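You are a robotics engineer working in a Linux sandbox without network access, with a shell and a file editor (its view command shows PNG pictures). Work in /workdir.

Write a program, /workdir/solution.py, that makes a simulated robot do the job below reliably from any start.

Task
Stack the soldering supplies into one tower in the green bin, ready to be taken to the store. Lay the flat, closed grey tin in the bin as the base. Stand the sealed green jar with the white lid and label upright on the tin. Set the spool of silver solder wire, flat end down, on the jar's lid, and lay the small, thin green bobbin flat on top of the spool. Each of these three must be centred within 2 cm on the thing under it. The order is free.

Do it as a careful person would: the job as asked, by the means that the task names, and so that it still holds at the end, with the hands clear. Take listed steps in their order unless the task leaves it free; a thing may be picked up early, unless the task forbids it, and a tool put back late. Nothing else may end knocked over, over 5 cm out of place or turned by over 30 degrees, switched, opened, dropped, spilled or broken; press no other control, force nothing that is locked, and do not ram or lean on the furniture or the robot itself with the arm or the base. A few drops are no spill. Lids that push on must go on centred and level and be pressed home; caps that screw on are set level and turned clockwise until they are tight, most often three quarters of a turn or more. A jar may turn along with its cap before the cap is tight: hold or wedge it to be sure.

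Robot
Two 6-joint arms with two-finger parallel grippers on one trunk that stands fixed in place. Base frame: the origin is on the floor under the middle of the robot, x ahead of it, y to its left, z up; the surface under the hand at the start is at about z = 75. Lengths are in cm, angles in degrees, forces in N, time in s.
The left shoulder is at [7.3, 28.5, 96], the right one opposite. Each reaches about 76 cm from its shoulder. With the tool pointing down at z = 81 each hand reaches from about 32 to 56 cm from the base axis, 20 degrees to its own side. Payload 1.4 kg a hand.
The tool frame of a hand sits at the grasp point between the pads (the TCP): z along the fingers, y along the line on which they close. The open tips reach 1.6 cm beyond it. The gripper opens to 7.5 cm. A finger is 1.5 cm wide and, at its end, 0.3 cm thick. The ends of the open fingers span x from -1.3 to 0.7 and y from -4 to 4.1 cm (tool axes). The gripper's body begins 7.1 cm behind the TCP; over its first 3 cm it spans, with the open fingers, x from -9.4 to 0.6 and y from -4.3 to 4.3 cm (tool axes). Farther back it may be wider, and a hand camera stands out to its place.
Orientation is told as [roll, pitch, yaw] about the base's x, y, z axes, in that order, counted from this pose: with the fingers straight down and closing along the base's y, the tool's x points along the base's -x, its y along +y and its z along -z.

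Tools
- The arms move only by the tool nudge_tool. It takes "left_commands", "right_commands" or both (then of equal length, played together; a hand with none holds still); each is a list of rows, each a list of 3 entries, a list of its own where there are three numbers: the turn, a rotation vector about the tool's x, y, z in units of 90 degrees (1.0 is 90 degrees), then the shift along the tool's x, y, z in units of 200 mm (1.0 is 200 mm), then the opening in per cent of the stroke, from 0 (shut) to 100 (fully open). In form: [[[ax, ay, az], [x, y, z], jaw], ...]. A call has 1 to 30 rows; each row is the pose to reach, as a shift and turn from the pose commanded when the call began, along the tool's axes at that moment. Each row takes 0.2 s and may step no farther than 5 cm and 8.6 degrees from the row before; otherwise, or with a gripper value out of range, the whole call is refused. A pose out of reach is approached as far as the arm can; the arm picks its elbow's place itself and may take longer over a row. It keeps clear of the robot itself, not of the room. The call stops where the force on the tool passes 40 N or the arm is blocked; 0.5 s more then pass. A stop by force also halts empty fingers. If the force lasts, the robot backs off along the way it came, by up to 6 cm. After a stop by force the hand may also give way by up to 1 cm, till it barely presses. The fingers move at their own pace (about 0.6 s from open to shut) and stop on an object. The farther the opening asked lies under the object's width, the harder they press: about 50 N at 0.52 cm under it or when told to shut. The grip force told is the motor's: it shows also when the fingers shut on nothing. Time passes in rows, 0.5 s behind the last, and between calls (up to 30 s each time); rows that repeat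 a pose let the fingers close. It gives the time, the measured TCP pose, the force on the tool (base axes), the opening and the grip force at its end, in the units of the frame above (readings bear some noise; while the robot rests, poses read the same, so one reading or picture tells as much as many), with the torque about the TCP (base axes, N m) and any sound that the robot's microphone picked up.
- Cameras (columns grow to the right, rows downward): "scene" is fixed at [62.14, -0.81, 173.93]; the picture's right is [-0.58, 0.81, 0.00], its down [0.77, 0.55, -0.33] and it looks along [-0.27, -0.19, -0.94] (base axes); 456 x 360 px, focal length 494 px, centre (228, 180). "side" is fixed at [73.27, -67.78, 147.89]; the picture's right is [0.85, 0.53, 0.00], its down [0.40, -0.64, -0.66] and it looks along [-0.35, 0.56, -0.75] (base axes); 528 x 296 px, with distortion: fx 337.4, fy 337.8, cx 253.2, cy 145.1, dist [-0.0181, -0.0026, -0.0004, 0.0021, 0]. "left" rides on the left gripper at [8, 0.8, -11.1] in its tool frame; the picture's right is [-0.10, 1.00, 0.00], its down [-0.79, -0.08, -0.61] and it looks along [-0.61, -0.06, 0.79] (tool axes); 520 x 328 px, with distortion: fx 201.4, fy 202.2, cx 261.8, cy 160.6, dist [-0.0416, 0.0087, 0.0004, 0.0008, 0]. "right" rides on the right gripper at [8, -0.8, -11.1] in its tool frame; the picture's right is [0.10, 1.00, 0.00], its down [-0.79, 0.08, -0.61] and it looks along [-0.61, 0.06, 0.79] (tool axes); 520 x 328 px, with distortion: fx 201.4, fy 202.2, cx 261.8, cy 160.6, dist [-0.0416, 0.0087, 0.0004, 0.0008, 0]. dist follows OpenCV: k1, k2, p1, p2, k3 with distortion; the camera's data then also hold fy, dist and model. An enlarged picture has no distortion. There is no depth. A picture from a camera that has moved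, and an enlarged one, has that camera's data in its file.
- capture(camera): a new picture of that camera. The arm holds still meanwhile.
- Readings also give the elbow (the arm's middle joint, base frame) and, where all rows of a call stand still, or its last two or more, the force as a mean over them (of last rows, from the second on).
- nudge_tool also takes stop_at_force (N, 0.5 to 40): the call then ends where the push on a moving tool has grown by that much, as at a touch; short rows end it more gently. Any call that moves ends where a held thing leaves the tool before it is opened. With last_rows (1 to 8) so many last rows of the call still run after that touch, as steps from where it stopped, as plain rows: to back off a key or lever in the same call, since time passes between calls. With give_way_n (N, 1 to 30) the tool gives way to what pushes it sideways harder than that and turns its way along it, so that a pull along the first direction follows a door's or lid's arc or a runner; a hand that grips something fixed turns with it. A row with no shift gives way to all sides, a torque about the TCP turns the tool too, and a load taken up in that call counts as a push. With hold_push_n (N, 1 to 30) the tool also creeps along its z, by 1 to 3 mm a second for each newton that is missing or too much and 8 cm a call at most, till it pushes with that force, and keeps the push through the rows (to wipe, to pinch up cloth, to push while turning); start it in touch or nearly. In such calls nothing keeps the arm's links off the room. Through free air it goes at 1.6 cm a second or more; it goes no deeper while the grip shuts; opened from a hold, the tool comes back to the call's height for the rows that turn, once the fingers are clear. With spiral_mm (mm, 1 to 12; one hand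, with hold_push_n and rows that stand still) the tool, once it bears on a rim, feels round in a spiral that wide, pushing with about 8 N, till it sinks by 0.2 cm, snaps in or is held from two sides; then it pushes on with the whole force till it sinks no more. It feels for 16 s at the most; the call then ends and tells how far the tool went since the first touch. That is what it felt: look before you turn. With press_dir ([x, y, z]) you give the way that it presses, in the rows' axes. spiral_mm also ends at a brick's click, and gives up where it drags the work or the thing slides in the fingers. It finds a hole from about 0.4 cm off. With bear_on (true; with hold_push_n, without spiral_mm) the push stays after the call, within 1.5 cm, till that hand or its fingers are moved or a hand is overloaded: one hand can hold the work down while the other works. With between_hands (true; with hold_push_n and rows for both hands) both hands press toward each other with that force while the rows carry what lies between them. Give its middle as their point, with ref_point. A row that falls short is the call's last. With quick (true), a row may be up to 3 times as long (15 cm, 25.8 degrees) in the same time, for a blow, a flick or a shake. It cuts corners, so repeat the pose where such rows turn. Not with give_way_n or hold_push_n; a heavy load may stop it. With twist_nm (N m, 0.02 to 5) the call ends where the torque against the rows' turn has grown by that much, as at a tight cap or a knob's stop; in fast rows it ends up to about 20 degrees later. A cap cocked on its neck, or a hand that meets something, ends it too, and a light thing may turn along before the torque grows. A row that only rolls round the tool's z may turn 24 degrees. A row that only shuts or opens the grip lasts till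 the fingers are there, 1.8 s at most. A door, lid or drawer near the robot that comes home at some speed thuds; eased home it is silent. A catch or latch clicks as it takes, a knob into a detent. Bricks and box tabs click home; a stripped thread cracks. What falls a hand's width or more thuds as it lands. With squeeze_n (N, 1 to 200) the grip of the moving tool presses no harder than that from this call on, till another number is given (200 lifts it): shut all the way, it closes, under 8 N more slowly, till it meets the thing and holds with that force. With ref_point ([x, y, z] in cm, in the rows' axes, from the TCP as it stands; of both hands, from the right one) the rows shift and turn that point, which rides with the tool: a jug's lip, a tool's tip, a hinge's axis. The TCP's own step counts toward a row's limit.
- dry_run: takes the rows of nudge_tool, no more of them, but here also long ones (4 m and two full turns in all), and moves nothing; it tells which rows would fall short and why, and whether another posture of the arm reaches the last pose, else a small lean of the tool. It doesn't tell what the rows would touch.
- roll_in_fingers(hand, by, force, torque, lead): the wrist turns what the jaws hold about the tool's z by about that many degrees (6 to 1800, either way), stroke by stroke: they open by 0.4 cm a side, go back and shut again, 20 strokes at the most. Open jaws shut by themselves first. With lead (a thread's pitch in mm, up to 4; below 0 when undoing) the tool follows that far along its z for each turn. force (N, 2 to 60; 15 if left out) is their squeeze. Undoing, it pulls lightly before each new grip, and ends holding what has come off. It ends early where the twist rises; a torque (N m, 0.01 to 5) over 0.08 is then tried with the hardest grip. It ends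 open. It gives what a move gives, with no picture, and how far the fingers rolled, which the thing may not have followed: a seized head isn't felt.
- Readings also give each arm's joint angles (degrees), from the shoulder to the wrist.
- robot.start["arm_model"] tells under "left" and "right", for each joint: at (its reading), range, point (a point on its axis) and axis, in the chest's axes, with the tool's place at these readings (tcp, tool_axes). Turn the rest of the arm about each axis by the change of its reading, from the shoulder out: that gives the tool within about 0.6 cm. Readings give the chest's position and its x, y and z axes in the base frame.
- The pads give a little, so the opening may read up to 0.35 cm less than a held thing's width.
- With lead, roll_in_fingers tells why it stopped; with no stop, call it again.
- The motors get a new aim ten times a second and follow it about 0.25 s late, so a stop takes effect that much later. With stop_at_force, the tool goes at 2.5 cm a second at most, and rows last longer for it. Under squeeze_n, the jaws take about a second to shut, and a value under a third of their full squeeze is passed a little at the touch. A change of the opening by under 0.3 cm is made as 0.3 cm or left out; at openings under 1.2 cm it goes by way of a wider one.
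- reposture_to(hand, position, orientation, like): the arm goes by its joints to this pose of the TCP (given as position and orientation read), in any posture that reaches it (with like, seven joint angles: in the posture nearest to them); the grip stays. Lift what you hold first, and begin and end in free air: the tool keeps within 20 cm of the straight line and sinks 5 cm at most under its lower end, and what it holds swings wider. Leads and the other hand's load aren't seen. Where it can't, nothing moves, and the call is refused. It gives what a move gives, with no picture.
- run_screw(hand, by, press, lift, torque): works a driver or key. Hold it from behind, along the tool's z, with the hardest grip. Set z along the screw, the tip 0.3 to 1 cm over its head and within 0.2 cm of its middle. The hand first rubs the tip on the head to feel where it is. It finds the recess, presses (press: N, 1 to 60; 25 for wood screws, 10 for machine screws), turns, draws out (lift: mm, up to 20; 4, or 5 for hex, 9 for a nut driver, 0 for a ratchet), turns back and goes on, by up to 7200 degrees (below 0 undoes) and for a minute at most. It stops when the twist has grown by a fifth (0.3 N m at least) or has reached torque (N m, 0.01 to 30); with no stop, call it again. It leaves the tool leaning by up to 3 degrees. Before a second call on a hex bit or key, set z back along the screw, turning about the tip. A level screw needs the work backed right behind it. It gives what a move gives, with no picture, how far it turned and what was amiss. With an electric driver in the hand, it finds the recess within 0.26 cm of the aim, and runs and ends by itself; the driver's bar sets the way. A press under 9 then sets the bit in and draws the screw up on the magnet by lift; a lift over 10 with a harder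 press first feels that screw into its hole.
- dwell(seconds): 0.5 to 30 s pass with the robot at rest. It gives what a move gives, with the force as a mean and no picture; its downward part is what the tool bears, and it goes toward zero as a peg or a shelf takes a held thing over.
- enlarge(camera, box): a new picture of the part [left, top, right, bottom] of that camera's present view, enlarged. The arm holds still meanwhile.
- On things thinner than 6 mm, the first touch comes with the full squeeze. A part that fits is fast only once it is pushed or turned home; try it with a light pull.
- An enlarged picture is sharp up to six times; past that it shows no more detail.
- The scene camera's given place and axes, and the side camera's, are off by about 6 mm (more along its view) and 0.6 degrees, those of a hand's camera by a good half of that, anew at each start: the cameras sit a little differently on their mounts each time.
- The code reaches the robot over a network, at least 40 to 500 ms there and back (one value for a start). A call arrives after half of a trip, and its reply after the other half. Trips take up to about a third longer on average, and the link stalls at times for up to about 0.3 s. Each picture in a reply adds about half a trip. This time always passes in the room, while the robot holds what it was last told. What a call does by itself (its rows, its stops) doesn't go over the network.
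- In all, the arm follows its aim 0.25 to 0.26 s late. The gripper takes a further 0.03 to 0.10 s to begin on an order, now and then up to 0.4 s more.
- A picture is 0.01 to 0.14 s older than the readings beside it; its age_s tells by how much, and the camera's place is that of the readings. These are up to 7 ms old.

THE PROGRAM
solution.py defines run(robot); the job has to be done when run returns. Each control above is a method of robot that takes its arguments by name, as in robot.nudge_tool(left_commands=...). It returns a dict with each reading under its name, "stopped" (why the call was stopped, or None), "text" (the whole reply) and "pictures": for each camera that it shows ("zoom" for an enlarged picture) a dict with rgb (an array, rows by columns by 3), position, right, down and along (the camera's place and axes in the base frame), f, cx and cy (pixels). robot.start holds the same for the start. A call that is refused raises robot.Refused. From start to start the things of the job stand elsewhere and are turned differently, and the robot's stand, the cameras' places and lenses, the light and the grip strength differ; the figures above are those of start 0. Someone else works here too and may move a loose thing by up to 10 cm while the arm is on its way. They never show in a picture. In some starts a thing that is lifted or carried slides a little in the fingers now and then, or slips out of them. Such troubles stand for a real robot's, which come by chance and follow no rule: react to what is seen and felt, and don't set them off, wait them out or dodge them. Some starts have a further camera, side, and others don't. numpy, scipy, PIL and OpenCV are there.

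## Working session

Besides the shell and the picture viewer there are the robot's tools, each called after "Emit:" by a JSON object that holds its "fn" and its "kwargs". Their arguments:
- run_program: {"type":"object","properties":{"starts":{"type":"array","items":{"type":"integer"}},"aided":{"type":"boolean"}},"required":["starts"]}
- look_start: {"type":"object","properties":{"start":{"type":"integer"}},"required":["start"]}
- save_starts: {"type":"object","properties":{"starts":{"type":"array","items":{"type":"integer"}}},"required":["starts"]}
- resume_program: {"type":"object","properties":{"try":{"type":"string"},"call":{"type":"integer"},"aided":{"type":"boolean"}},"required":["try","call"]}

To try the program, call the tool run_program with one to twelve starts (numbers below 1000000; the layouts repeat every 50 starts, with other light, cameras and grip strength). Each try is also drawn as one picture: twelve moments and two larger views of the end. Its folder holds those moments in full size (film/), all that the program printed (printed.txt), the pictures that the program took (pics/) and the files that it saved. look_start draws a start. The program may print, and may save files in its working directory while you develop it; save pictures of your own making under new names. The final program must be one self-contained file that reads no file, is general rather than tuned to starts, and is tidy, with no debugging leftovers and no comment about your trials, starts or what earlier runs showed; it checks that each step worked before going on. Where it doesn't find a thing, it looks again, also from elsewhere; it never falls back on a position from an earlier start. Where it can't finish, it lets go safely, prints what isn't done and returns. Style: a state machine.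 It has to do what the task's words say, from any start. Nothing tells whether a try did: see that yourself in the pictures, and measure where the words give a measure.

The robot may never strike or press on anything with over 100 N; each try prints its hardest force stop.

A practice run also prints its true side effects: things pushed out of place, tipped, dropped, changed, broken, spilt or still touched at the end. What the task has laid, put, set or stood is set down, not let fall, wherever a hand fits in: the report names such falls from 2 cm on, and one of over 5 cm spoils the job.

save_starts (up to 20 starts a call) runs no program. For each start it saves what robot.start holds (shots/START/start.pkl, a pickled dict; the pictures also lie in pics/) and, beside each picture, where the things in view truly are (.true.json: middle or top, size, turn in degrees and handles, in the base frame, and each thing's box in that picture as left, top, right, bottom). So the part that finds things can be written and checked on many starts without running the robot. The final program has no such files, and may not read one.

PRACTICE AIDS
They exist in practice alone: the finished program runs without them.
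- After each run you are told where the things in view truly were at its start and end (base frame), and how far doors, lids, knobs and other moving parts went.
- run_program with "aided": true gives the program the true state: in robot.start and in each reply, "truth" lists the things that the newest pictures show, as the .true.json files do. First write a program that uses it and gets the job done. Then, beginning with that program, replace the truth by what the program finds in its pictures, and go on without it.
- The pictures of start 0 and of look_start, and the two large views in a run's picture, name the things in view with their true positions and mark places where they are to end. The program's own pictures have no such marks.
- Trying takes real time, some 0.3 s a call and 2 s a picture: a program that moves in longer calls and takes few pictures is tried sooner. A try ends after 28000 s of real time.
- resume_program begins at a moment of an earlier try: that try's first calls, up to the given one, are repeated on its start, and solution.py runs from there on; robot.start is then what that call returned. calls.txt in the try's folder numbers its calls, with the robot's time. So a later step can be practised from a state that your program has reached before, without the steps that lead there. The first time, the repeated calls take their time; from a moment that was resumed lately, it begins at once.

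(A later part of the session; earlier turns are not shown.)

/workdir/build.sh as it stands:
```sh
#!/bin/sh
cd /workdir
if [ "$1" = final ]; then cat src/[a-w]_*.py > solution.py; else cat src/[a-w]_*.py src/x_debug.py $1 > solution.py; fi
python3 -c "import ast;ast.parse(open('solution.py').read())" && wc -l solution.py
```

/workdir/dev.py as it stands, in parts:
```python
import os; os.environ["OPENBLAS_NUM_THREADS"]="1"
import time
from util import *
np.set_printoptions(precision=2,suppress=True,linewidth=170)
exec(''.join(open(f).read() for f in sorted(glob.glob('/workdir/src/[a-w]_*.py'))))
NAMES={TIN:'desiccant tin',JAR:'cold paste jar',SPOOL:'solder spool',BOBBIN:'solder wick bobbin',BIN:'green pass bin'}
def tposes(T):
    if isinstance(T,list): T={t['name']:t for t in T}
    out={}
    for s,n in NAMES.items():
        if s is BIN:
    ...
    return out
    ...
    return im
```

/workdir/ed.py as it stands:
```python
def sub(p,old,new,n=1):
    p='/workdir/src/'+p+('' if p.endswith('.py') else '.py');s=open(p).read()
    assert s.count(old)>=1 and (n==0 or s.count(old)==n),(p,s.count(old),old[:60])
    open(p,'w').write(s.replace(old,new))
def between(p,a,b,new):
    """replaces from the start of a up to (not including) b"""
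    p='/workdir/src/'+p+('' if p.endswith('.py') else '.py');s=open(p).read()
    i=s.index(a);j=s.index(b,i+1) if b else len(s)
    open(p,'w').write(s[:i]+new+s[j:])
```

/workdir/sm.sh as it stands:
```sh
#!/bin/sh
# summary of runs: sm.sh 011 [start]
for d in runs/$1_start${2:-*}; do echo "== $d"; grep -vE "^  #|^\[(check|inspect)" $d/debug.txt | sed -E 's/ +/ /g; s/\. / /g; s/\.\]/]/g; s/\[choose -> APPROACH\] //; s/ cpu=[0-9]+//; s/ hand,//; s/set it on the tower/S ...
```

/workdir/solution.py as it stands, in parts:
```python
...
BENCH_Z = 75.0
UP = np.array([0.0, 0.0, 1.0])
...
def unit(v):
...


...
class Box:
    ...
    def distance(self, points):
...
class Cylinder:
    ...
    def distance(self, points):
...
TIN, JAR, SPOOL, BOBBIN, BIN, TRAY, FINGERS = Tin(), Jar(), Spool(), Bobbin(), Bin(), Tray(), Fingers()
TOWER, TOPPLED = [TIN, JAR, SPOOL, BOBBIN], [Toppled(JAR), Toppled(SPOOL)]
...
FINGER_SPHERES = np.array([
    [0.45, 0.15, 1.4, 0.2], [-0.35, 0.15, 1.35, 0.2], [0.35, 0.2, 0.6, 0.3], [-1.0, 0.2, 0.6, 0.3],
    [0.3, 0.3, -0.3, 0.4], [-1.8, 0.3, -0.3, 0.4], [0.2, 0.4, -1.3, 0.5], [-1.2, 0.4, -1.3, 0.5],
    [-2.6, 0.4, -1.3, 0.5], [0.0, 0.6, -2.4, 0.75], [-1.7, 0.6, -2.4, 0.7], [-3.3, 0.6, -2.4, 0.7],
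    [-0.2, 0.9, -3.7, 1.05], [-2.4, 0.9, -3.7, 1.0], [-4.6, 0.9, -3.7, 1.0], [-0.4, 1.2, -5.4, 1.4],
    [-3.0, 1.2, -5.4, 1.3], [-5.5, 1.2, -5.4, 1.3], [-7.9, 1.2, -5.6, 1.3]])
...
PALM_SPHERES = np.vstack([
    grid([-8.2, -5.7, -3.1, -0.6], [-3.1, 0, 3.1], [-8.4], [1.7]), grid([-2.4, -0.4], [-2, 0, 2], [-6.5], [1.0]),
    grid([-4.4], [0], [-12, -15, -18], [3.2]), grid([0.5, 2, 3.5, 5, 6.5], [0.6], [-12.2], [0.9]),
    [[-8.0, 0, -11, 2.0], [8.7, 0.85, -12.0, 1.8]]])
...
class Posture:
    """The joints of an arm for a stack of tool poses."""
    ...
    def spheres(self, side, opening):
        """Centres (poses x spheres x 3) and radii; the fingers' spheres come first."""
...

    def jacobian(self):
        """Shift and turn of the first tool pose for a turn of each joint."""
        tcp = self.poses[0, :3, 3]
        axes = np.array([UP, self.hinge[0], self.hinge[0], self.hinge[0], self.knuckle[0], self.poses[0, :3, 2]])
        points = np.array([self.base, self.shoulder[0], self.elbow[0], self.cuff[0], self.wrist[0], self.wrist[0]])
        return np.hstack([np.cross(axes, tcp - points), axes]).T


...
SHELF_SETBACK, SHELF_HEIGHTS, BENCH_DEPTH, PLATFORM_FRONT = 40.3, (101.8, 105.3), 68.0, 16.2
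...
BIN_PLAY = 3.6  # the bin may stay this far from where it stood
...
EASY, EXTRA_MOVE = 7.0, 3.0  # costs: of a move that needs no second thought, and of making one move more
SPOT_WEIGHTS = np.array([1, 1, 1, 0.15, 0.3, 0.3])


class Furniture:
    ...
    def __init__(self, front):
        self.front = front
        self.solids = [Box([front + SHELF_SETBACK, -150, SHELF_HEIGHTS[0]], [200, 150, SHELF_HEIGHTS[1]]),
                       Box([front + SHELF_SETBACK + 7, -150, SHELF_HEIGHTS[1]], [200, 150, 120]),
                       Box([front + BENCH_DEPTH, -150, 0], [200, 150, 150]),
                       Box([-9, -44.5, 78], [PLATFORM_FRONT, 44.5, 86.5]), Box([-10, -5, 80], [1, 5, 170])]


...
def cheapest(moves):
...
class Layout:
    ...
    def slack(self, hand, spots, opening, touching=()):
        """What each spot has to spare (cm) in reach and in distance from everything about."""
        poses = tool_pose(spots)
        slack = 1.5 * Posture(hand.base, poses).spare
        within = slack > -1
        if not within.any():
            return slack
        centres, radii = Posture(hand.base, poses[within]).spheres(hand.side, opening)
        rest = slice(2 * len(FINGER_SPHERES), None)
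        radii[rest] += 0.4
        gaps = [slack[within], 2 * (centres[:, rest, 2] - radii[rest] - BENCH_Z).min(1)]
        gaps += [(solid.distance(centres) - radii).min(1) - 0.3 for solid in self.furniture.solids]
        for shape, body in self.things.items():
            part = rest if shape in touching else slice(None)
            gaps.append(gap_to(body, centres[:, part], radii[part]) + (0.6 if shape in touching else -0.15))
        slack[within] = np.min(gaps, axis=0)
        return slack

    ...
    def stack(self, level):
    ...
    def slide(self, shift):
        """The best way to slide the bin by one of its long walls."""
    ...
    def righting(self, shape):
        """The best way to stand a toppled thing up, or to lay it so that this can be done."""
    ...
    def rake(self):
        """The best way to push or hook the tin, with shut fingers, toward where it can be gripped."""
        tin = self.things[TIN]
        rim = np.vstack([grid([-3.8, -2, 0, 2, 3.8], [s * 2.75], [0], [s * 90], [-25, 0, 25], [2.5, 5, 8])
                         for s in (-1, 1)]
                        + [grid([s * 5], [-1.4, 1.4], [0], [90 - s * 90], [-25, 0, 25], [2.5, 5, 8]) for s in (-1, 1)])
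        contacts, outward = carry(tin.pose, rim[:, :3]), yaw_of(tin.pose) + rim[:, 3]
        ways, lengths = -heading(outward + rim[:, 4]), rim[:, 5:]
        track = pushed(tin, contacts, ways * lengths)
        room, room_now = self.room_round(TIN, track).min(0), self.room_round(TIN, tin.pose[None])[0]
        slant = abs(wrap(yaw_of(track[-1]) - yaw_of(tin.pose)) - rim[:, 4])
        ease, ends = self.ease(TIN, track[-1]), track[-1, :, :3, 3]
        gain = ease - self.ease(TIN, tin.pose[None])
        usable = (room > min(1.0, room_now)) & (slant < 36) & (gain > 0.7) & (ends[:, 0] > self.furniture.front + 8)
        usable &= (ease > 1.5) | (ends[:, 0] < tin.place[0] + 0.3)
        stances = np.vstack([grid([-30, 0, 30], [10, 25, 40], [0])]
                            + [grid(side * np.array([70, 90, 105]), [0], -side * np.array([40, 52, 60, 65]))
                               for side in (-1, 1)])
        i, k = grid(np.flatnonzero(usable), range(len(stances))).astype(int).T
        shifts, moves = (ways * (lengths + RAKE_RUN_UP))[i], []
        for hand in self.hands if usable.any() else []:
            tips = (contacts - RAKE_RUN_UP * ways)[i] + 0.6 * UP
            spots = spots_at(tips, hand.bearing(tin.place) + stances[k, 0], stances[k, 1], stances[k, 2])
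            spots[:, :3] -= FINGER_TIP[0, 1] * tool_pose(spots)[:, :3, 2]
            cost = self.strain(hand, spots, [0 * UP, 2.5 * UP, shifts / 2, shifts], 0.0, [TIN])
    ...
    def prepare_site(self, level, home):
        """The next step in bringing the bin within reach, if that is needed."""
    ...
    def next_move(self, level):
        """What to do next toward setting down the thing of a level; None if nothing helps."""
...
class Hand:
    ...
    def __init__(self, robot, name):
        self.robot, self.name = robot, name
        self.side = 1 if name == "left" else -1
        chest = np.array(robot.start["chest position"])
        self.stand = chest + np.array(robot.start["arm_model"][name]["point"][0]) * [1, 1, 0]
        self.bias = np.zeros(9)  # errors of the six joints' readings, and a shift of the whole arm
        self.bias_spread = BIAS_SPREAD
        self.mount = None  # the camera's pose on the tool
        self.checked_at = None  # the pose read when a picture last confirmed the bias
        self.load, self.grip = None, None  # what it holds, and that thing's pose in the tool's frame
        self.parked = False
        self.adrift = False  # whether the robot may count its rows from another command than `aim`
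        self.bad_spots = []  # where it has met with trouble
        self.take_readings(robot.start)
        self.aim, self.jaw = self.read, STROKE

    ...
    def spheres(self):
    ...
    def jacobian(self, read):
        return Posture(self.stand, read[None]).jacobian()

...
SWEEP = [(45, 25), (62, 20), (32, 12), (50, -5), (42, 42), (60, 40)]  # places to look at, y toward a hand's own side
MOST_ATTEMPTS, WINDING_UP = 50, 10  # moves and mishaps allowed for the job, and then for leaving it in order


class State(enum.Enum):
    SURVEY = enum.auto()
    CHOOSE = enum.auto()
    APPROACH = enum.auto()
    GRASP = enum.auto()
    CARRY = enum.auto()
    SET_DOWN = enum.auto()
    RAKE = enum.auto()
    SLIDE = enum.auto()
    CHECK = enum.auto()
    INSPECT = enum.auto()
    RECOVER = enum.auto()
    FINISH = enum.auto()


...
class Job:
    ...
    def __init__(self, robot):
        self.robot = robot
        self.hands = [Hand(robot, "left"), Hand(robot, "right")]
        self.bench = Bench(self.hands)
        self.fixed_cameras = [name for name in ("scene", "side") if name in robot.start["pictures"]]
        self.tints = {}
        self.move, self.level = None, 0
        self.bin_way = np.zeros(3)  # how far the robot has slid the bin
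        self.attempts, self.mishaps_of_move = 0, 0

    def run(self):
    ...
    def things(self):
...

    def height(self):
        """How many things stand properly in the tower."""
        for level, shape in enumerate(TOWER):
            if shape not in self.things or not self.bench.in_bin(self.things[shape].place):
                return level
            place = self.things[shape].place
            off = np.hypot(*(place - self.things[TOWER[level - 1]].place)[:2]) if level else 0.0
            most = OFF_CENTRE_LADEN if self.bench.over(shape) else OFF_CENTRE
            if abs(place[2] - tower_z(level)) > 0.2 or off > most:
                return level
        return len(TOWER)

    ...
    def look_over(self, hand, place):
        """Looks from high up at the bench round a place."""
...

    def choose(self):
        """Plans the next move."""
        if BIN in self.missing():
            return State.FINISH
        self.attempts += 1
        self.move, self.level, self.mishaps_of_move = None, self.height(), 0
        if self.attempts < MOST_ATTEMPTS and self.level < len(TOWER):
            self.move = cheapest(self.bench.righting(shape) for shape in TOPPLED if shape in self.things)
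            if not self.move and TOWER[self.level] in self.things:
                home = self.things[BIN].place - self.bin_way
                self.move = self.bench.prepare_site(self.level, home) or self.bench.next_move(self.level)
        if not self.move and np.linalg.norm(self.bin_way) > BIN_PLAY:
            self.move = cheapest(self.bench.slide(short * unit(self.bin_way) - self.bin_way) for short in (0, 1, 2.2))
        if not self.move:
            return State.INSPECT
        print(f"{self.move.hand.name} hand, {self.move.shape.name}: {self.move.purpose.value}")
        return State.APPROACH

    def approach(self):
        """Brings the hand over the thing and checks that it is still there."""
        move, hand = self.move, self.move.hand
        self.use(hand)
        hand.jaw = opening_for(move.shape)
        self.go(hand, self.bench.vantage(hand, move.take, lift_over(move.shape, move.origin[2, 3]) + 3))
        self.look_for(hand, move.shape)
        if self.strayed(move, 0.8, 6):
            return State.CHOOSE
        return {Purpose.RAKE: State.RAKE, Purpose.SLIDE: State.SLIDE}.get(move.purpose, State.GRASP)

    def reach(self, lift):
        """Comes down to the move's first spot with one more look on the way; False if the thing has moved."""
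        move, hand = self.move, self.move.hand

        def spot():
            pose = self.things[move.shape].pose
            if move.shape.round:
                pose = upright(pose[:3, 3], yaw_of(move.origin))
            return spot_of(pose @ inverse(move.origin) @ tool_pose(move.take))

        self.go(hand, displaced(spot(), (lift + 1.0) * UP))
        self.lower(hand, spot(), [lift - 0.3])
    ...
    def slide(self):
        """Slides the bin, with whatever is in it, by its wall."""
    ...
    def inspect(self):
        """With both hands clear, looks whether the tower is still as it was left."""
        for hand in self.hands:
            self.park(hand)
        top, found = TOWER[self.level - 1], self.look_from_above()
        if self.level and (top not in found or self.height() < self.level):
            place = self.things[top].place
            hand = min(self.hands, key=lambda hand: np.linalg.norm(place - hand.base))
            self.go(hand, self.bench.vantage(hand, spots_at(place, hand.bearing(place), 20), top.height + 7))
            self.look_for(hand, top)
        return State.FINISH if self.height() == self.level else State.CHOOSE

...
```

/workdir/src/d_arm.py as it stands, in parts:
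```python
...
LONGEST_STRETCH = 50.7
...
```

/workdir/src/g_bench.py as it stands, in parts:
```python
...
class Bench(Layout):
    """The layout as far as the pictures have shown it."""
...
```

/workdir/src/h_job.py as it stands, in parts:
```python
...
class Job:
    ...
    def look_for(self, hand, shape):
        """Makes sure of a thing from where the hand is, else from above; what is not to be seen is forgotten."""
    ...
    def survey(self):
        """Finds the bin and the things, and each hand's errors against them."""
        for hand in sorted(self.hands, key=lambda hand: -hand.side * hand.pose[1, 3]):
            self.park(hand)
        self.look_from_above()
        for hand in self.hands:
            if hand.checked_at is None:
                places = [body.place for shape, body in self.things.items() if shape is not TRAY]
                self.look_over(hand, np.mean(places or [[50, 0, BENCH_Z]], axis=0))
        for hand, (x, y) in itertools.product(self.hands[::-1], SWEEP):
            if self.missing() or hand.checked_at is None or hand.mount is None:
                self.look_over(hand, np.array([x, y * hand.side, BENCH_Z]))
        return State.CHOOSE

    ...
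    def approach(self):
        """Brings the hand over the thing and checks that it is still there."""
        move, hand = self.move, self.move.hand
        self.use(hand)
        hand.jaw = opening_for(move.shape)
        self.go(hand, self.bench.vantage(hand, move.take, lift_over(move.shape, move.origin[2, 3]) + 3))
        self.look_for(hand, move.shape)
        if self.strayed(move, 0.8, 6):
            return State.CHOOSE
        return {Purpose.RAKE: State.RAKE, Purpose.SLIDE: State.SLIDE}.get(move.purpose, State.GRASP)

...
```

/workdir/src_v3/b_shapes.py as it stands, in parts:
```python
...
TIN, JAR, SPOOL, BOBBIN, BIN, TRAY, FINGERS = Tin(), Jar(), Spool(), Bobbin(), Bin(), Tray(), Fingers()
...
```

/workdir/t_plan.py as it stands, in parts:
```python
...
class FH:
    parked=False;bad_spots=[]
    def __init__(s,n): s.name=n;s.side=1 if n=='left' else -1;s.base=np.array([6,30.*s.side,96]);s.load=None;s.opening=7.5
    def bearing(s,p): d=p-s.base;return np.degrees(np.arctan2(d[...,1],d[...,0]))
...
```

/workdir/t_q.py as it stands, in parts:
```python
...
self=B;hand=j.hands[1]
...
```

```bash
cd /workdir && cat > t_e.py <<'E'
from ed import *
between('d_arm','    def jacobian(self):',None,'''    def jacobians(self):
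        """Shift and turn of each tool pose for a turn of each joint."""
        axes = np.stack(np.broadcast_arrays(UP, *[self.hinge] * 3, self.knuckle, self.poses[:, :3, 2]), 1)
        points = np.stack(np.broadcast_arrays(self.base, self.shoulder, self.elbow, self.cuff, *[self.wrist] * 2), 1)
        return np.concatenate([np.cross(axes, self.poses[:, None, :3, 3] - points), axes], 2).swapaxes(1, 2)

    def as_read(self, points, bias):
        """Where motors with this bias take points of the hand (poses x points x 3) to be."""
        shift, turn = np.split((self.jacobians() @ bias[:6])[:, None], 2, axis=2)
        return points - bias[6:] - shift - np.cross(turn, points - self.poses[:, None, :3, 3])
''')
sub('f_hand','read[None]).jacobian()','read[None]).jacobians()[0]')
sub('f_hand','''        self.bad_spots = []  # where it has met with trouble
''','''        self.bad_spots = []  # where it has met with trouble
        self.leeway = 0.0  # how much of the margin to the ends of its reach it may use up
''')
sub('e_plan','''SPOT_WEIGHTS = np.array([1, 1, 1, 0.15, 0.3, 0.3])
''','''SPOT_WEIGHTS = np.array([1, 1, 1, 0.15, 0.3, 0.3])
PLATFORM, MAST = Box([-9, -44.5, 78], [PLATFORM_FRONT, 44.5, 86.5]), Box([-10, -5, 80], [1, 5, 170])
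''')
sub('e_plan','''                       Box([front + BENCH_DEPTH, -150, 0], [200, 150, 150]),
                       Box([-9, -44.5, 78], [PLATFORM_FRONT, 44.5, 86.5]), Box([-10, -5, 80], [1, 5, 170])]
''','''                       Box([front + BENCH_DEPTH, -150, 0], [200, 150, 150]), PLATFORM, MAST]
''')
between('e_plan','        slack = 1.5 * Posture(hand.base, poses).spare','        gaps += [(solid.distance','''        slack = 1.5 * (Posture(hand.base, poses).spare + hand.leeway)
        within = slack > -1
        if not within.any():
            return slack
        posture = Posture(hand.base, poses[within])
        centres, radii = posture.spheres(hand.side, opening)
        gripper, rest = slice(2 * len(FINGER_SPHERES) + len(PALM_SPHERES)), slice(2 * len(FINGER_SPHERES), None)
        guarded = PLATFORM.distance(posture.as_read(centres[:, gripper], hand.bias)) - radii[gripper]
        radii[rest] += 0.4
        gaps = [slack[within], guarded.min(1) + hand.leeway - 0.5, 2 * (centres[:, rest, 2] - radii[rest] - BENCH_Z).min(1)]
''')
sub('e_plan','''        gaps = [slack[within], guarded.min(1) + hand.leeway - 0.5, 2 * (centres[:, rest, 2] - radii[rest] - BENCH_Z).min(1)]
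''','''        gaps = [slack[within], 2 * (centres[:, rest, 2] - radii[rest] - BENCH_Z).min(1),
                guarded.min(1) + hand.leeway - 0.5]  # the robot keeps off its own body by its readings
''')
sub('e_plan','[40, 52, 60, 65]','[40, 52, 60, 64]')
sub('e_plan','[-3.8, -2, 0, 2, 3.8]','[-4.1, -2, 0, 2, 4.1]')
sub('h_job','''    CHOOSE = enum.auto()
''','''    CHOOSE = enum.auto()
    RECONSIDER = enum.auto()
''')
sub('h_job','''MOST_ATTEMPTS, WINDING_UP = 50, 10  # moves and mishaps allowed for the job, and then for leaving it in order
''','''MOST_ATTEMPTS, WINDING_UP = 50, 10  # moves and mishaps allowed for the job, and then for leaving it in order
MOST_DEAD_ENDS = 3  # so often in a row it looks again when it finds nothing to do
''')
sub('h_job','''        self.attempts, self.mishaps_of_move = 0, 0
''','''        self.attempts, self.mishaps_of_move, self.dead_ends = 0, 0, 0
''')
between('h_job','    def choose(self):','    def approach(self):','''    def choose(self):
        """Plans the next move: for the tower as long as there is hope, and at last for the bin's way back."""
        self.attempts += 1
        self.move, self.level, self.mishaps_of_move = None, self.height(), 0
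        if self.attempts < MOST_ATTEMPTS and self.level < len(TOWER):
            self.move = self.building_move()
            if not self.move:
                return State.RECONSIDER
        elif BIN in self.things and np.linalg.norm(self.bin_way) > BIN_PLAY:
            self.move = cheapest(self.bench.slide(short * unit(self.bin_way) - self.bin_way) for short in (0, 1, 2.2))
            if not self.move and self.dead_ends < MOST_DEAD_ENDS:
                return State.RECONSIDER
        if not self.move:
            return State.INSPECT
        self.dead_ends = 0
        print(f"{self.move.hand.name} hand, {self.move.shape.name}: {self.move.purpose.value}")
        return State.APPROACH

    def building_move(self):
        if BIN not in self.things:
            return None
        move = cheapest(self.bench.righting(shape) for shape in TOPPLED if shape in self.things)
        if move or TOWER[self.level] not in self.things:
            return move
        home = self.things[BIN].place - self.bin_way
        return self.bench.prepare_site(self.level, home) or self.bench.next_move(self.level)

    def reconsider(self):
        """With no move in sight, lets the arms go nearer to the ends of their reach and has them look anew."""
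        self.dead_ends += 1
        if self.dead_ends > MOST_DEAD_ENDS:
            self.attempts, self.dead_ends = max(self.attempts, MOST_ATTEMPTS), 0
            return State.CHOOSE
        for hand in self.hands:
            hand.leeway, hand.bad_spots = min(0.4 * self.dead_ends, 1.0), []
        for shape in [*TOPPLED, *TOWER[self.level:][:1]]:
            if shape in self.things:
                place = self.things[shape].place
                self.look_over(self.nearest_hand(place), place)
        return State.SURVEY

''')
sub('h_job','''            hand = min(self.hands, key=lambda hand: np.linalg.norm(place - hand.base))
''','''            hand = self.nearest_hand(place)
''')
sub('h_job','''    def height(self):
''','''    def nearest_hand(self, place):
        return min(self.hands, key=lambda hand: np.linalg.norm(place - hand.base))

    def height(self):
''')
E
python3 t_e.py && sed -i 's/parked=False;bad_spots=\[\]/parked=False;bad_spots=[];leeway=0.0;bias=np.zeros(9)/' t_plan.py && ./build.sh final && python3 t_tidy.py && cp solution_v3.py solution.py && python3 t_q.py | head -5; grep -n "jacobian()" src/*.py
```

```text
2212 solution.py
never loaded ['_', 'approach', 'check', 'choose', 'grasp', 'inspect', 'reconsider', 'recover', 'set_down', 'survey']
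edges 432 {'eye'}
edges 450 {'eye'}
{'bobbin': (array([45.4, -6.1, 75. ]), -21), 'spool': (array([43.8, 12.4, 75. ]), 78), 'tray': (array([67.7, 38.4, 75. ]), -83), 'bin': (array([60.4,  5.5, 75. ]), 2), 'tin': (array([ 78.1, -23.8,  75. ]), -45), 'jar': (array([35.4, -0.4, 75. ]), 12)} 25.5 [array([ 7.19, 29.11, 96.42]), array([  3.92, -31.18,  95.82])]
ease now [-17.42] usable 32 gain [14.25 14.8  16.34 16.49 17.52]
[0.19 0.96 0.19 0.19] [-4.1   2.75  0.   90.   25.    2.5 ] [-90.   0.  64.] gain 3.7 stretch 50.4 ang 27
[0.19 1.36 0.19 0.19] [-4.1   2.75  0.   90.   25.    2.5 ] [105.   0. -64.] gain 3.7 stretch 50.2 ang 24
[0.19 0.96 0.19 0.19] [-4.1   2.75  0.   90.   25.    5.  ] [-90.   0.  64.] gain 6.9 stretch 50.4 ang 27
```

```bash
cd /workdir && cat > t_e.py <<'E'
from ed import *
sub('h_job','''np.array([x, y * hand.side, BENCH_Z]))''','''np.array([x, (y - 5 * self.dead_ends) * hand.side, BENCH_Z]))''')
sub('h_job','''        self.look_for(hand, move.shape)
        return State.CHOOSE

    def inspect''','''        for each in self.hands:
            each.leeway = 0.0
        self.look_for(hand, move.shape)
        return State.CHOOSE

    def inspect''')
E
python3 t_e.py && time python3 t_plan.py > plan_new.txt; grep -cE "FAIL|NOBACK" plan_new.txt; grep -E "RAKE|FAIL|NOBACK" plan_new.txt | cut -c1-200; ./build.sh
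```

```text
0
1 13s RAKE(-2,3) tin r l0 b52 c23|RELAY(-4,-7) jar l l20 c17|RAKE(-4,-1) tin r l0 b52 c12|tin r l44 c6|jar l l38 c1|spo l l38 c1|bob l l38 c2
4 9s RAKE(-1,-1) tin r l0 b52 c15|RELAY(-7,1) tin r l47 c12|tin r l25 c3|jar r l25 c0|spo r l25 c0|bob r l25 c0
5 23s RELAY(-19,1) jar l l25 c1|SLIDE(-12,3) bin r l56 c9|RAKE(-1,-2) tin r l0 b-60 c53|RAKE(-2,-7) tin r l0 b-60 c53|RAKE(-6,3) tin r l0 b60 c25|RAKE(-4,2) tin r l0 b52 c11|tin r l47 c8|jar l l34 c1|
17 9s RAKE(-4,1) tin r l0 b-40 c13|RELAY(-23,-11) tin r l41 c10|tin l l20 c1|jar l l20 c0|spo l l20 c0|bob l l20 c0
19 28s RELAY(-7,-12) spo l l20 c1|RELAY(-10,-15) jar r l25 c1|SLIDE(-15,0) bin r l56 c11|RAKE(-6,4) tin r l0 b52 c23|RAKE(-6,-4) tin r l0 b52 c16|RELAY(-8,-3) tin r l47 c11|tin r l25 c2|jar r l30 c0|s
22 10s RAKE(-3,-3) tin l l0 b52 c12|RELAY(-6,1) tin r l41 c8|tin l l25 c2|jar l l25 c0|spo l l25 c1|bob l l25 c0
25 7s RAKE(-1,-3) tin r l40 c7|tin l l30 c3|jar l l25 c0|spo l l25 c0|bob l l25 c0
31 24s SLIDE(-3,0) bin l l32 c1|RAKE(-6,0) tin r l0 b60 c53|RAKE(-1,0) tin r l0 b52 c29|RAKE(-7,3) tin r l0 b52 c20|RELAY(-9,-7) jar r l20 c13|tin r l44 c9|jar l l38 c1|spo l l38 c2|bob l l41 c2
33 20s RELAY(-16,2) jar r l20 c1|SLIDE(-15,3) bin l l44 c4|RAKE(-1,-1) tin r l0 b-40 c16|RELAY(-4,-3) jar l l20 c12|tin r l47 c8|jar l l25 c0|spo l l30 c0|bob l l30 c0|back l l36 c2
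35 18s RELAY(-14,2) jar r l34 c2|SLIDE(-15,-3) bin r l56 c8|RAKE(-1,1) tin r l0 b52 c16|RAKE(-2,-4) tin r l0 b52 c13|tin r l41 c7|jar r l38 c1|spo l l47 c3|bob r l41 c2|back r l48 c6
37 10s RELAY(-16,0) jar l l30 c1|SLIDE(-15,3) bin l l56 c10|RAKE(-4,1) tin r l0 b52 c13|RELAY(-20,-5) tin r l41 c10|tin l l30 c3|jar l l30 c0|spo l l34 c2|bob l l34 c1|back l l48 c6
2272 solution.py
real	2m29.430s
user	4m47.014s
sys	0m7.499s
```

Emit:
{"fn": "run_program", "kwargs": {"starts": [20705,21461,305,355,311,361], "aided": true}}

```text
start 20705: the program ran to its end; ended at 414 s after 241 calls; force stops 0; side effects: none; picture: runs/026_start20705/film.png
truly, at the start (base frame, cm): desiccant tin middle [78.4, -21.2, 75.7], turned -44.0 degrees; green pass bin 901 top [72.1, 5.0, 75.4], turned -86.0 degrees; cold paste jar middle [54.1, 3.0, 78.0], turned -30.0 degrees; solder spool middle [43.7, 14.2, 77.0], turned -101.0 degrees; solder wick bobbin middle [45.7, -4.3, 75.4], turned 160.0 degrees; lid middle [54.1, 3.0, 80.6], turned -30.0 degrees; pin headers box middle [50.0, -70.0, 78.0], turned -60.0 degrees; green pass bin middle [72.1, 5.0, 78.0], turned -86.0 degrees
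truly, at the end (base frame, cm): desiccant tin middle [68.3, 4.3, 76.1], turned 3.0 degrees; cold paste jar middle [68.2, 4.4, 79.8], turned 8.0 degrees; solder spool middle [68.2, 4.3, 85.1], turned -87.0 degrees; solder wick bobbin middle [68.0, 4.5, 87.6], turned 163.0 degrees; pin headers box middle [50.0, -70.0, 78.0], turned -60.0 degrees
The tower stands in the bin.

start 21461: the program ran to its end; ended at 219 s after 140 calls; force stops 0; side effects: none; picture: runs/026_start21461/film.png
truly, at the start (base frame, cm): desiccant tin middle [45.3, -3.0, 75.7], turned 31.0 degrees; green pass bin 901 top [50.0, 22.2, 75.4], turned -86.0 degrees; cold paste jar middle [32.0, 20.2, 78.0], turned -30.0 degrees; solder spool middle [33.1, 35.2, 77.0], turned -90.0 degrees; solder wick bobbin middle [23.7, -3.9, 75.4], turned -162.0 degrees; lid middle [32.0, 20.2, 80.6], turned -30.0 degrees; green pass bin middle [50.0, 22.2, 78.0], turned -86.0 degrees; small transformer middle [45.3, 53.8, 77.7], turned -88.0 degrees; pin headers box middle [45.0, -70.0, 78.0], turned -60.0 degrees; black antistatic tray middle [45.0, 57.2, 76.2], turned -83.0 degrees; small transformer middle [44.8, 60.7, 77.7], turned -79.0 degrees
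truly, at the end (base frame, cm): desiccant tin middle [48.3, 22.1, 76.1], turned -56.0 degrees; green pass bin 901 top [50.0, 22.2, 75.4], turned -86.0 degrees; cold paste jar middle [48.2, 22.5, 79.8], turned -3.0 degrees; solder spool middle [48.1, 22.4, 85.1], turned -127.0 degrees; solder wick bobbin middle [48.1, 22.4, 87.6], turned -17.0 degrees; small transformer middle [45.3, 53.8, 77.7], turned -88.0 degrees; small transformer middle [44.8, 60.7, 77.7], turned -79.0 degrees; black antistatic tray middle [45.0, 57.2, 76.2], turned -83.0 degrees; pin headers box middle [45.0, -70.0, 78.0], turned -60.0 degrees; lid middle [48.2, 22.5, 82.4], turned -3.0 degrees; green pass bin middle [50.0, 22.2, 78.0], turned -86.0 degrees
The tower stands in the bin.

start 305: the program ran to its end; ended at 399 s after 235 calls; force stops 0; side effects: none; picture: runs/026_start305/film.png
truly, at the start (base frame, cm): desiccant tin middle [78.4, -21.2, 75.7], turned -44.0 degrees; green pass bin 901 top [72.1, 5.0, 75.4], turned -86.0 degrees; cold paste jar middle [54.1, 3.0, 78.0], turned -30.0 degrees; solder spool middle [43.7, 14.2, 77.0], turned -101.0 degrees; solder wick bobbin middle [45.7, -4.3, 75.4], turned 160.0 degrees; lid middle [54.1, 3.0, 80.6], turned -30.0 degrees; pin headers box middle [50.0, -70.0, 78.0], turned -60.0 degrees
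truly, at the end (base frame, cm): desiccant tin middle [68.1, 3.4, 76.1], turned 1.0 degrees; green pass bin 901 top [69.7, 4.0, 75.4], turned -89.0 degrees; cold paste jar middle [68.0, 3.6, 79.8], turned -7.0 degrees; solder spool middle [67.9, 3.5, 85.1], turned -154.0 degrees; solder wick bobbin middle [67.6, 3.7, 87.6], turned 160.0 degrees; pin headers box middle [50.0, -70.0, 78.0], turned -60.0 degrees; small transformer middle [66.9, 43.5, 77.7], turned -79.0 degrees
GRASP: the left arm stopped in row 8 (left hand): the held thing left the tool; the commanded pose is now the measured one
The tower stands in the bin.

start 355: the program ran to its end; ended at 407 s after 242 calls; force stops 0; side effects: none; picture: runs/026_start355/film.png
truly, at the start (base frame, cm): desiccant tin middle [78.4, -21.2, 75.7], turned -44.0 degrees; green pass bin 901 top [72.1, 5.0, 75.4], turned -86.0 degrees; cold paste jar middle [54.1, 3.0, 78.0], turned -30.0 degrees; solder spool middle [43.7, 14.2, 77.0], turned -101.0 degrees; solder wick bobbin middle [45.7, -4.3, 75.4], turned 160.0 degrees; lid middle [54.1, 3.0, 80.6], turned -30.0 degrees; pin headers box middle [50.0, -70.0, 78.0], turned -60.0 degrees
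truly, at the end (base frame, cm): desiccant tin middle [68.2, 5.1, 76.1], turned 3.0 degrees; cold paste jar middle [67.9, 5.4, 79.8], turned 33.0 degrees; solder spool middle [67.6, 5.4, 85.1], turned -100.0 degrees; solder wick bobbin middle [67.4, 5.7, 87.6], turned 163.0 degrees; pin headers box middle [50.0, -70.0, 78.0], turned -60.0 degrees; small transformer middle [66.9, 43.5, 77.7], turned -79.0 degrees; black antistatic tray middle [67.1, 40.0, 76.2], turned -83.0 degrees
The tower stands in the bin.

start 311: the program ran to its end; ended at 186 s after 107 calls; force stops 0; side effects: none; picture: runs/026_start311/film.png
truly, at the start (base frame, cm): desiccant tin middle [45.3, -3.0, 75.7], turned 31.0 degrees; green pass bin 901 top [50.0, 22.2, 75.4], turned -86.0 degrees; cold paste jar middle [32.0, 20.2, 78.0], turned -30.0 degrees; solder spool middle [33.1, 35.2, 77.0], turned -90.0 degrees; solder wick bobbin middle [23.7, -3.9, 75.4], turned -162.0 degrees; lid middle [32.0, 20.2, 80.6], turned -30.0 degrees; green pass bin middle [50.0, 22.2, 78.0], turned -86.0 degrees; small transformer middle [45.3, 53.8, 77.7], turned -88.0 degrees; pin headers box middle [45.0, -70.0, 78.0], turned -60.0 degrees; black antistatic tray middle [45.0, 57.2, 76.2], turned -83.0 degrees; small transformer middle [44.8, 60.7, 77.7], turned -79.0 degrees
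truly, at the end (base frame, cm): desiccant tin middle [48.4, 22.4, 76.1], turned -56.0 degrees; green pass bin 901 top [50.0, 22.2, 75.4], turned -86.0 degrees; cold paste jar middle [48.2, 22.6, 79.8], turned -4.0 degrees; solder spool middle [47.9, 22.5, 85.1], turned -116.0 degrees; solder wick bobbin middle [48.1, 22.6, 87.6], turned -17.0 degrees; small transformer middle [45.3, 53.8, 77.7], turned -88.0 degrees; small transformer middle [44.8, 60.7, 77.7], turned -79.0 degrees; black antistatic tray middle [45.0, 57.2, 76.2], turned -83.0 degrees; pin headers box middle [45.0, -70.0, 78.0], turned -60.0 degrees; lid middle [48.2, 22.6, 82.4], turned -4.0 degrees; green pass bin middle [50.0, 22.2, 78.0], turned -86.0 degrees
The tower stands in the bin.

start 361: the program ran to its end; ended at 304 s after 163 calls; force stops 0; side effects: none; picture: runs/026_start361/film.png
truly, at the start (base frame, cm): desiccant tin middle [45.3, -3.0, 75.7], turned 31.0 degrees; green pass bin 901 top [50.0, 22.2, 75.4], turned -86.0 degrees; cold paste jar middle [32.0, 20.2, 78.0], turned -30.0 degrees; solder spool middle [33.1, 35.2, 77.0], turned -90.0 degrees; solder wick bobbin middle [23.7, -3.9, 75.4], turned -162.0 degrees; lid middle [32.0, 20.2, 80.6], turned -30.0 degrees; green pass bin middle [50.0, 22.2, 78.0], turned -86.0 degrees; small transformer middle [45.3, 53.8, 77.7], turned -88.0 degrees; pin headers box middle [45.0, -70.0, 78.0], turned -60.0 degrees; black antistatic tray middle [45.0, 57.2, 76.2], turned -83.0 degrees; small transformer middle [44.8, 60.7, 77.7], turned -79.0 degrees
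truly, at the end (base frame, cm): desiccant tin middle [48.5, 22.2, 76.1], turned -55.0 degrees; green pass bin 901 top [50.0, 22.2, 75.4], turned -86.0 degrees; cold paste jar middle [48.3, 22.4, 79.8], turned -3.0 degrees; solder spool middle [48.2, 22.3, 85.1], turned -127.0 degrees; solder wick bobbin middle [48.1, 22.3, 87.6], turned -16.0 degrees; small transformer middle [45.3, 53.8, 77.7], turned -88.0 degrees; small transformer middle [44.8, 60.7, 77.7], turned -79.0 degrees; black antistatic tray middle [45.0, 57.2, 76.2], turned -83.0 degrees; pin headers box middle [45.0, -70.0, 78.0], turned -60.0 degrees; lid middle [48.3, 22.4, 82.4], turned -3.0 degrees; green pass bin middle [50.0, 22.2, 78.0], turned -86.0 degrees
GRASP: the tin is not under the hand
CARRY: the right arm stopped in row 4 (right hand): the held thing left the tool; the commanded pose is now the measured one
The tower stands in the bin.
```

```bash
cd /workdir && ./build.sh final; W=130 ./sm.sh 026 | grep -vE "^\[survey|(jar|spool): STACK"
```

```text
2214 solution.py
== runs/026_start20705
right jar: RELAY t=21 cost 2.4 take [54 1 78 33 34 0] leave [35 4 78 49 34 0]
right bin: SLIDE t=56 cost 8.4 take [66 -5 80 3 56 0] leave [54 -2 80 3 56 0]
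right tin: RAKE t=86 cost 53.1 take [ 76 -18 76 111 0 -60] leave [ 73 -27 76 111 0 -60]
right tin: RAKE t=116 cost 53.1 take [ 76 -28 76 -91 0 60] leave [ 70 -35 76 -91 0 60]
[approach -> CHOOSE] t=129
right tin: RAKE t=129 cost 28.6 take [ 75 -28 76 90 0 -60] leave [ 69 -34 76 90 0 -60]
right tin: RAKE t=162 cost 19.7 take [ 69 -33 77 64 0 -52] leave [ 65 -38 77 64 0 -52]
right tin: RAKE t=185 cost 15.9 take [ 70 -38 77 61 0 -52] leave [ 64 -45 77 61 0 -52]
right tin: RELAY t=210 cost 12.7 take [ 63 -48 77 -24 47 0] leave [ 38 -20 77 -33 47 0]
left tin: STACK t=247 cost 3.6 take [ 38 -20 77 -33 30 0] leave [58 5 77 2 30 0]
left bobbin: STACK t=355 cost 1.1 take [ 45 -6 77 -12 34 0] leave [ 58 5 89 -10 34 0]
left bin: SLIDE t=384 cost 5.2 take [54 13 80 1 48 0] leave [64 10 80 1 48 0]
The tower stands in the bin.
== runs/026_start21461
left tin: STACK t=23 cost 3.5 take [45 -3 77 31 20 0] leave [ 48 22 77 -55 20 0]
[grasp -> CHOOSE] t=34
right tin: RELAY t=34 cost 6.3 take [ 48 -12 77 31 20 0] leave [ 44 -8 77 -20 20 0]
left tin: STACK t=72 cost 2.4 take [ 44 -8 77 -20 20 0] leave [ 48 22 77 -55 20 0]
left bobbin: STACK t=178 cost 5.0 take [ 24 -4 77 -155 41 0] leave [ 47 22 89 -11 41 0]
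The tower stands in the bin.
== runs/026_start305
right jar: RELAY t=20 cost 2.3 take [54 3 78 34 34 0] leave [35 4 78 48 34 0]
right bin: SLIDE t=54 cost 8.4 take [66 -2 80 5 56 0] leave [54 -2 80 5 56 0]
right tin: RAKE t=83 cost 53.1 take [ 76 -15 76 -82 0 64] leave [ 73 -23 76 -82 0 64]
right tin: RAKE t=111 cost 53.1 take [ 76 -24 76 91 0 -60] leave [ 70 -31 76 91 0 -60]
right tin: RAKE t=144 cost 54.0 take [ 73 -40 77 -94 0 52] leave [ 70 -38 77 -94 0 52]
right tin: RAKE t=173 cost 11.5 take [ 69 -29 77 68 0 -52] leave [ 63 -36 77 68 0 -52]
right tin: STACK t=206 cost 7.4 take [ 63 -39 77 -17 47 0] leave [58 5 77 4 47 0]
 TEXT left joints allow a turn about the tool's z of: [120.0, -120.0] / chest position: [0.0, -0.02, 96.0] / chest axes: [[1.0, 0.
GRASP: the left arm stopped in row 8 (left hand): the held thing left the tool; the commanded pose is now the measured one
left bobbin: STACK t=343 cost 1.1 take [ 45 -4 77 -11 34 0] leave [ 58 5 89 -11 34 0]
left bin: SLIDE t=371 cost 5.3 take [53 12 80 4 48 0] leave [63 12 80 4 48 0]
The tower stands in the bin.
== runs/026_start311
left tin: STACK t=21 cost 3.5 take [45 -4 77 31 20 0] leave [ 48 22 77 -56 20 0]
left bobbin: STACK t=140 cost 5.3 take [ 24 -4 77 -155 44 0] leave [ 47 22 89 -10 44 0]
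The tower stands in the bin.
== runs/026_start355
right jar: RELAY t=23 cost 1.9 take [52 3 78 35 30 0] leave [34 4 78 49 30 0]
right bin: SLIDE t=59 cost 9.5 take [65 -2 80 4 56 0] leave [53 1 80 4 56 0]
right tin: RAKE t=89 cost 53.1 take [ 75 -15 76 113 0 -60] leave [ 72 -24 76 113 0 -60]
right tin: RAKE t=117 cost 53.1 take [ 74 -25 76 -89 0 60] leave [ 69 -32 76 -89 0 60]
right tin: RAKE t=149 cost 54.0 take [ 72 -40 77 -94 0 52] leave [ 69 -38 77 -94 0 52]
right tin: RAKE t=171 cost 15.8 take [ 67 -29 77 68 0 -52] leave [ 61 -36 77 68 0 -52]
right tin: RELAY t=204 cost 12.2 take [ 62 -39 77 -13 47 0] leave [ 40 -16 77 -29 47 0]
left tin: STACK t=240 cost 3.6 take [ 40 -16 77 -28 30 0] leave [57 8 77 4 30 0]
left bobbin: STACK t=348 cost 0.7 take [ 44 -4 77 -11 30 0] leave [56 9 89 -8 30 0]
left bin: SLIDE t=378 cost 5.2 take [52 16 80 3 48 0] leave [62 13 80 3 48 0]
The tower stands in the bin.
== runs/026_start361
left tin: STACK t=21 cost 3.5 take [44 -4 77 31 20 0] leave [ 47 22 77 -56 20 0]
GRASP: the tin is not under the hand
right tin: RELAY t=51 cost 8.0 take [ 52 -10 77 32 30 0] leave [ 44 -8 77 -20 30 0]
 TEXT ight joints allow a turn about the tool's z of: [110.0, -120.0] / chest position: [-0.0, 0.02, 95.99] / chest axes: [[1.0, 0
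CARRY: the right arm stopped in row 4 (right hand): the held thing left the tool; the commanded pose is now the measured one
right tin: RELAY t=93 cost 10.1 take [ 51 -10 77 30 30 0] leave [47 4 77 -7 30 0]
left tin: STACK t=137 cost 2.5 take [48 4 77 -6 20 0] leave [ 47 22 77 -55 20 0]
left bobbin: STACK t=258 cost 5.6 take [ 24 -4 77 -156 44 0] leave [ 47 22 89 -10 44 0]
The tower stands in the bin.
```

```bash
cd /workdir && cat > src/x_exp7.py <<'E'
_run=run
def run(robot):
    global LONGEST_STRETCH
    tin=[t for t in robot.start['truth'] if t['name']=='desiccant tin'][0]
    if tin['centre'][0]>75: LONGEST_STRETCH=49.6
    else:
        f=Bench.search
        Bench.search=lambda s,v,shape,*a: None if shape is BOBBIN else f(s,v,shape,*a)
    _run(robot)
E
./build.sh src/x_exp7.py
```

```text
2281 solution.py
```

Emit:
{"fn": "run_program", "kwargs": {"starts": [20705,8833], "aided": true}}

```text
start 20705: the program ran to its end; ended at 499 s after 301 calls; force stops 0; side effects: none; picture: runs/027_start20705/film.png
truly, at the start (base frame, cm): desiccant tin middle [78.4, -21.2, 75.7], turned -44.0 degrees; green pass bin 901 top [72.1, 5.0, 75.4], turned -86.0 degrees; cold paste jar middle [54.1, 3.0, 78.0], turned -30.0 degrees; solder spool middle [43.7, 14.2, 77.0], turned -101.0 degrees; solder wick bobbin middle [45.7, -4.3, 75.4], turned 160.0 degrees; lid middle [54.1, 3.0, 80.6], turned -30.0 degrees; pin headers box middle [50.0, -70.0, 78.0], turned -60.0 degrees; green pass bin middle [72.1, 5.0, 78.0], turned -86.0 degrees
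truly, at the end (base frame, cm): desiccant tin middle [67.9, 4.8, 76.1], turned 2.0 degrees; cold paste jar middle [68.0, 5.0, 79.8], turned 8.0 degrees; solder spool middle [67.9, 5.0, 85.1], turned -121.0 degrees; solder wick bobbin middle [68.1, 5.1, 87.6], turned 162.0 degrees; pin headers box middle [50.0, -70.0, 78.0], turned -60.0 degrees
CARRY: the left arm stopped in row 5 (left hand): the held thing left the tool; the commanded pose is now the measured one
The tower stands in the bin.

start 8833: the program ran to its end; ended at 473 s after 262 calls; force stops 0; side effects: none; picture: runs/027_start8833/film.png
truly, at the start (base frame, cm): desiccant tin middle [64.3, -24.6, 75.7], turned 118.0 degrees; green pass bin 901 top [69.1, 0.0, 75.4], turned -86.0 degrees; cold paste jar middle [51.1, -2.0, 78.0], turned -30.0 degrees; solder spool middle [44.1, 19.7, 77.0], turned 148.0 degrees; solder wick bobbin middle [38.9, -12.0, 75.4], turned -97.0 degrees; lid middle [51.1, -2.0, 80.6], turned -30.0 degrees; pin headers box middle [50.0, -75.0, 78.0], turned -60.0 degrees; green pass bin middle [69.1, 0.0, 78.0], turned -86.0 degrees; small transformer middle [64.4, 31.6, 77.7], turned -88.0 degrees
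truly, at the end (base frame, cm): desiccant tin middle [65.7, 0.1, 76.1], turned -178.0 degrees; cold paste jar middle [65.4, 0.0, 79.8], turned -48.0 degrees; solder spool middle [65.3, 0.0, 85.1], turned 130.0 degrees; solder wick bobbin middle [38.4, -12.1, 75.4], turned -98.0 degrees; pin headers box middle [50.0, -75.0, 78.0], turned -60.0 degrees; small transformer middle [63.9, 38.5, 77.7], turned -79.0 degrees
Not found: the bobbin.
Not done: the bobbin is not in its place in the tower.
```

```bash
cd /workdir && ./build.sh final; W=100 ./sm.sh 027; cp -r src src_v4; cp solution.py solution_v4.py
```

```text
2214 solution.py
== runs/027_start20705
[survey -> CHOOSE] t=22 front 25.5 bob[45.5 -6.1 75 ] spo[44 12.2 75 ] tra[65.2 35.8 75 ] jar[54.1 0
right jar: RELAY t=22 cost 2.3 take [54 1 78 33 34 0] leave [35 -0 78 45 34 0]
right jar: RELAY t=56 cost 0.6 take [35 -0 78 45 20 0] leave [31 -0 78 49 20 0]
right bin: SLIDE t=88 cost 10.5 take [66 -5 80 3 56 0] leave [54 -2 80 3 56 0]
[survey -> CHOOSE] t=126 front 25.5 bob[45.5 -6.1 75 ] spo[43.8 12.5 75 ] tra[66.3 36.8 75 ] bin[60.
[survey -> CHOOSE] t=136 front 25.5 bob[45.4 -6 75 ] spo[43.8 12.5 75 ] tra[66.5 34.1 75 ] bin[60.3 
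[survey -> CHOOSE] t=147 front 25.5 bob[45.4 -6 75 ] spo[43.8 12.5 75 ] tra[66.7 34.3 75 ] bin[60.3 
right tin: RAKE t=147 cost 53.2 take [ 76 -18 76 111 0 -64] leave [ 73 -27 76 111 0 -64]
right tin: RAKE t=176 cost 53.1 take [ 76 -27 76 105 0 -60] leave [ 71 -35 76 105 0 -60]
[approach -> CHOOSE] t=180
right tin: RAKE t=180 cost 29.2 take [ 75 -27 76 105 0 -60] leave [ 69 -34 76 105 0 -60]
right tin: RAKE t=204 cost 19.9 take [ 70 -34 77 -75 0 52] leave [ 66 -39 77 -75 0 52]
right tin: RAKE t=235 cost 15.9 take [ 68 -38 77 60 0 -52] leave [ 62 -46 77 60 0 -52]
right tin: RELAY t=265 cost 12.1 take [ 62 -49 77 -22 44 0] leave [ 42 -16 77 -27 44 0]
left tin: STACK t=302 cost 3.7 take [ 42 -16 77 -27 30 0] leave [58 6 77 3 30 0]
left jar: STACK t=342 cost 0.9 take [ 31 -0 78 -48 34 0] leave [ 58 6 80 -24 34 0]
left spool: STACK t=378 cost 0.8 take [ 43 13 78 -24 34 0] leave [ 58 6 86 -24 34 0]
[approach -> CHOOSE] t=380
left spool: STACK t=380 cost 0.8 take [ 45 18 78 -16 34 0] leave [ 58 6 86 -24 34 0]
[approach -> CHOOSE] t=382
left spool: STACK t=382 cost 0.8 take [ 46 20 78 -13 34 0] leave [ 58 6 86 -24 34 0]
 TEXT left joints allow a turn about the tool's z of: [120.0, -120.0] / chest position: [0.0, -0.0, 
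CARRY: the left arm stopped in row 5 (left hand): the held thing left the tool; the commanded pose i
[survey -> CHOOSE] t=407 front 25.5 bob[45.3 -6.2 75 ] tra[67.7 37.7 75 ] bin[60.3 5.4 75 ] tin[58.4
left spool: STACK t=407 cost 1.8 take [ 46 18 78 -15 34 0] leave [ 58 6 86 -24 34 0]
left bobbin: STACK t=440 cost 1.1 take [ 45 -6 77 -12 34 0] leave [58 6 89 -9 34 0]
left bin: SLIDE t=470 cost 5.2 take [54 13 80 2 48 0] leave [63 10 80 2 48 0]
The tower stands in the bin.
== runs/027_start8833
[survey -> CHOOSE] t=66 front 25.2 bin[68.4 -0.8 75 ] tin[ 63.6 -25.3 75 ] jar[50.4 -2.7 75 ] spo[43
left jar: RELAY t=66 cost 1.5 take [ 50 -2 78 -36 30 0] leave [ 43 -12 78 -48 30 0]
left bin: SLIDE t=107 cost 3.9 take [62 6 81 4 44 0] leave [47 9 81 4 44 0]
right tin: RAKE t=140 cost 11.7 take [ 64 -20 77 75 0 -40] leave [ 61 -21 77 75 0 -40]
right tin: STACK t=172 cost 6.7 take [ 60 -27 77 -59 44 0] leave [51 3 77 4 44 0]
right jar: STACK t=214 cost 0.5 take [ 43 -12 78 40 30 0] leave [52 2 80 34 30 0]
left spool: STACK t=252 cost 1.2 take [ 43 19 78 -16 30 0] leave [ 51 2 86 -31 30 0]
[survey -> CHOOSE] t=342 front 25.2 bin[53.7 2.4 75 ] tra[64.2 34.7 75 ] tin[52.2 2.6 75.4] jar[51.2
[survey -> CHOOSE] t=389 front 25.2 bin[53.3 2.4 75 ] tra[62.6 33.8 75 ] tin[52 2.1 75.4] jar[51.5 2
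[survey -> CHOOSE] t=436 front 25.2 bin[53.7 2.6 75 ] tra[63.1 33.9 75 ] tin[52.1 2.3 75.4] jar[52 2
[reconsider -> CHOOSE] t=436
left bin: SLIDE t=436 cost 2.3 take [46 10 81 3 36 0] leave [59 7 81 3 36 0]
Not found: the bobbin.
Not done: the bobbin is not in its place in the tower.
```

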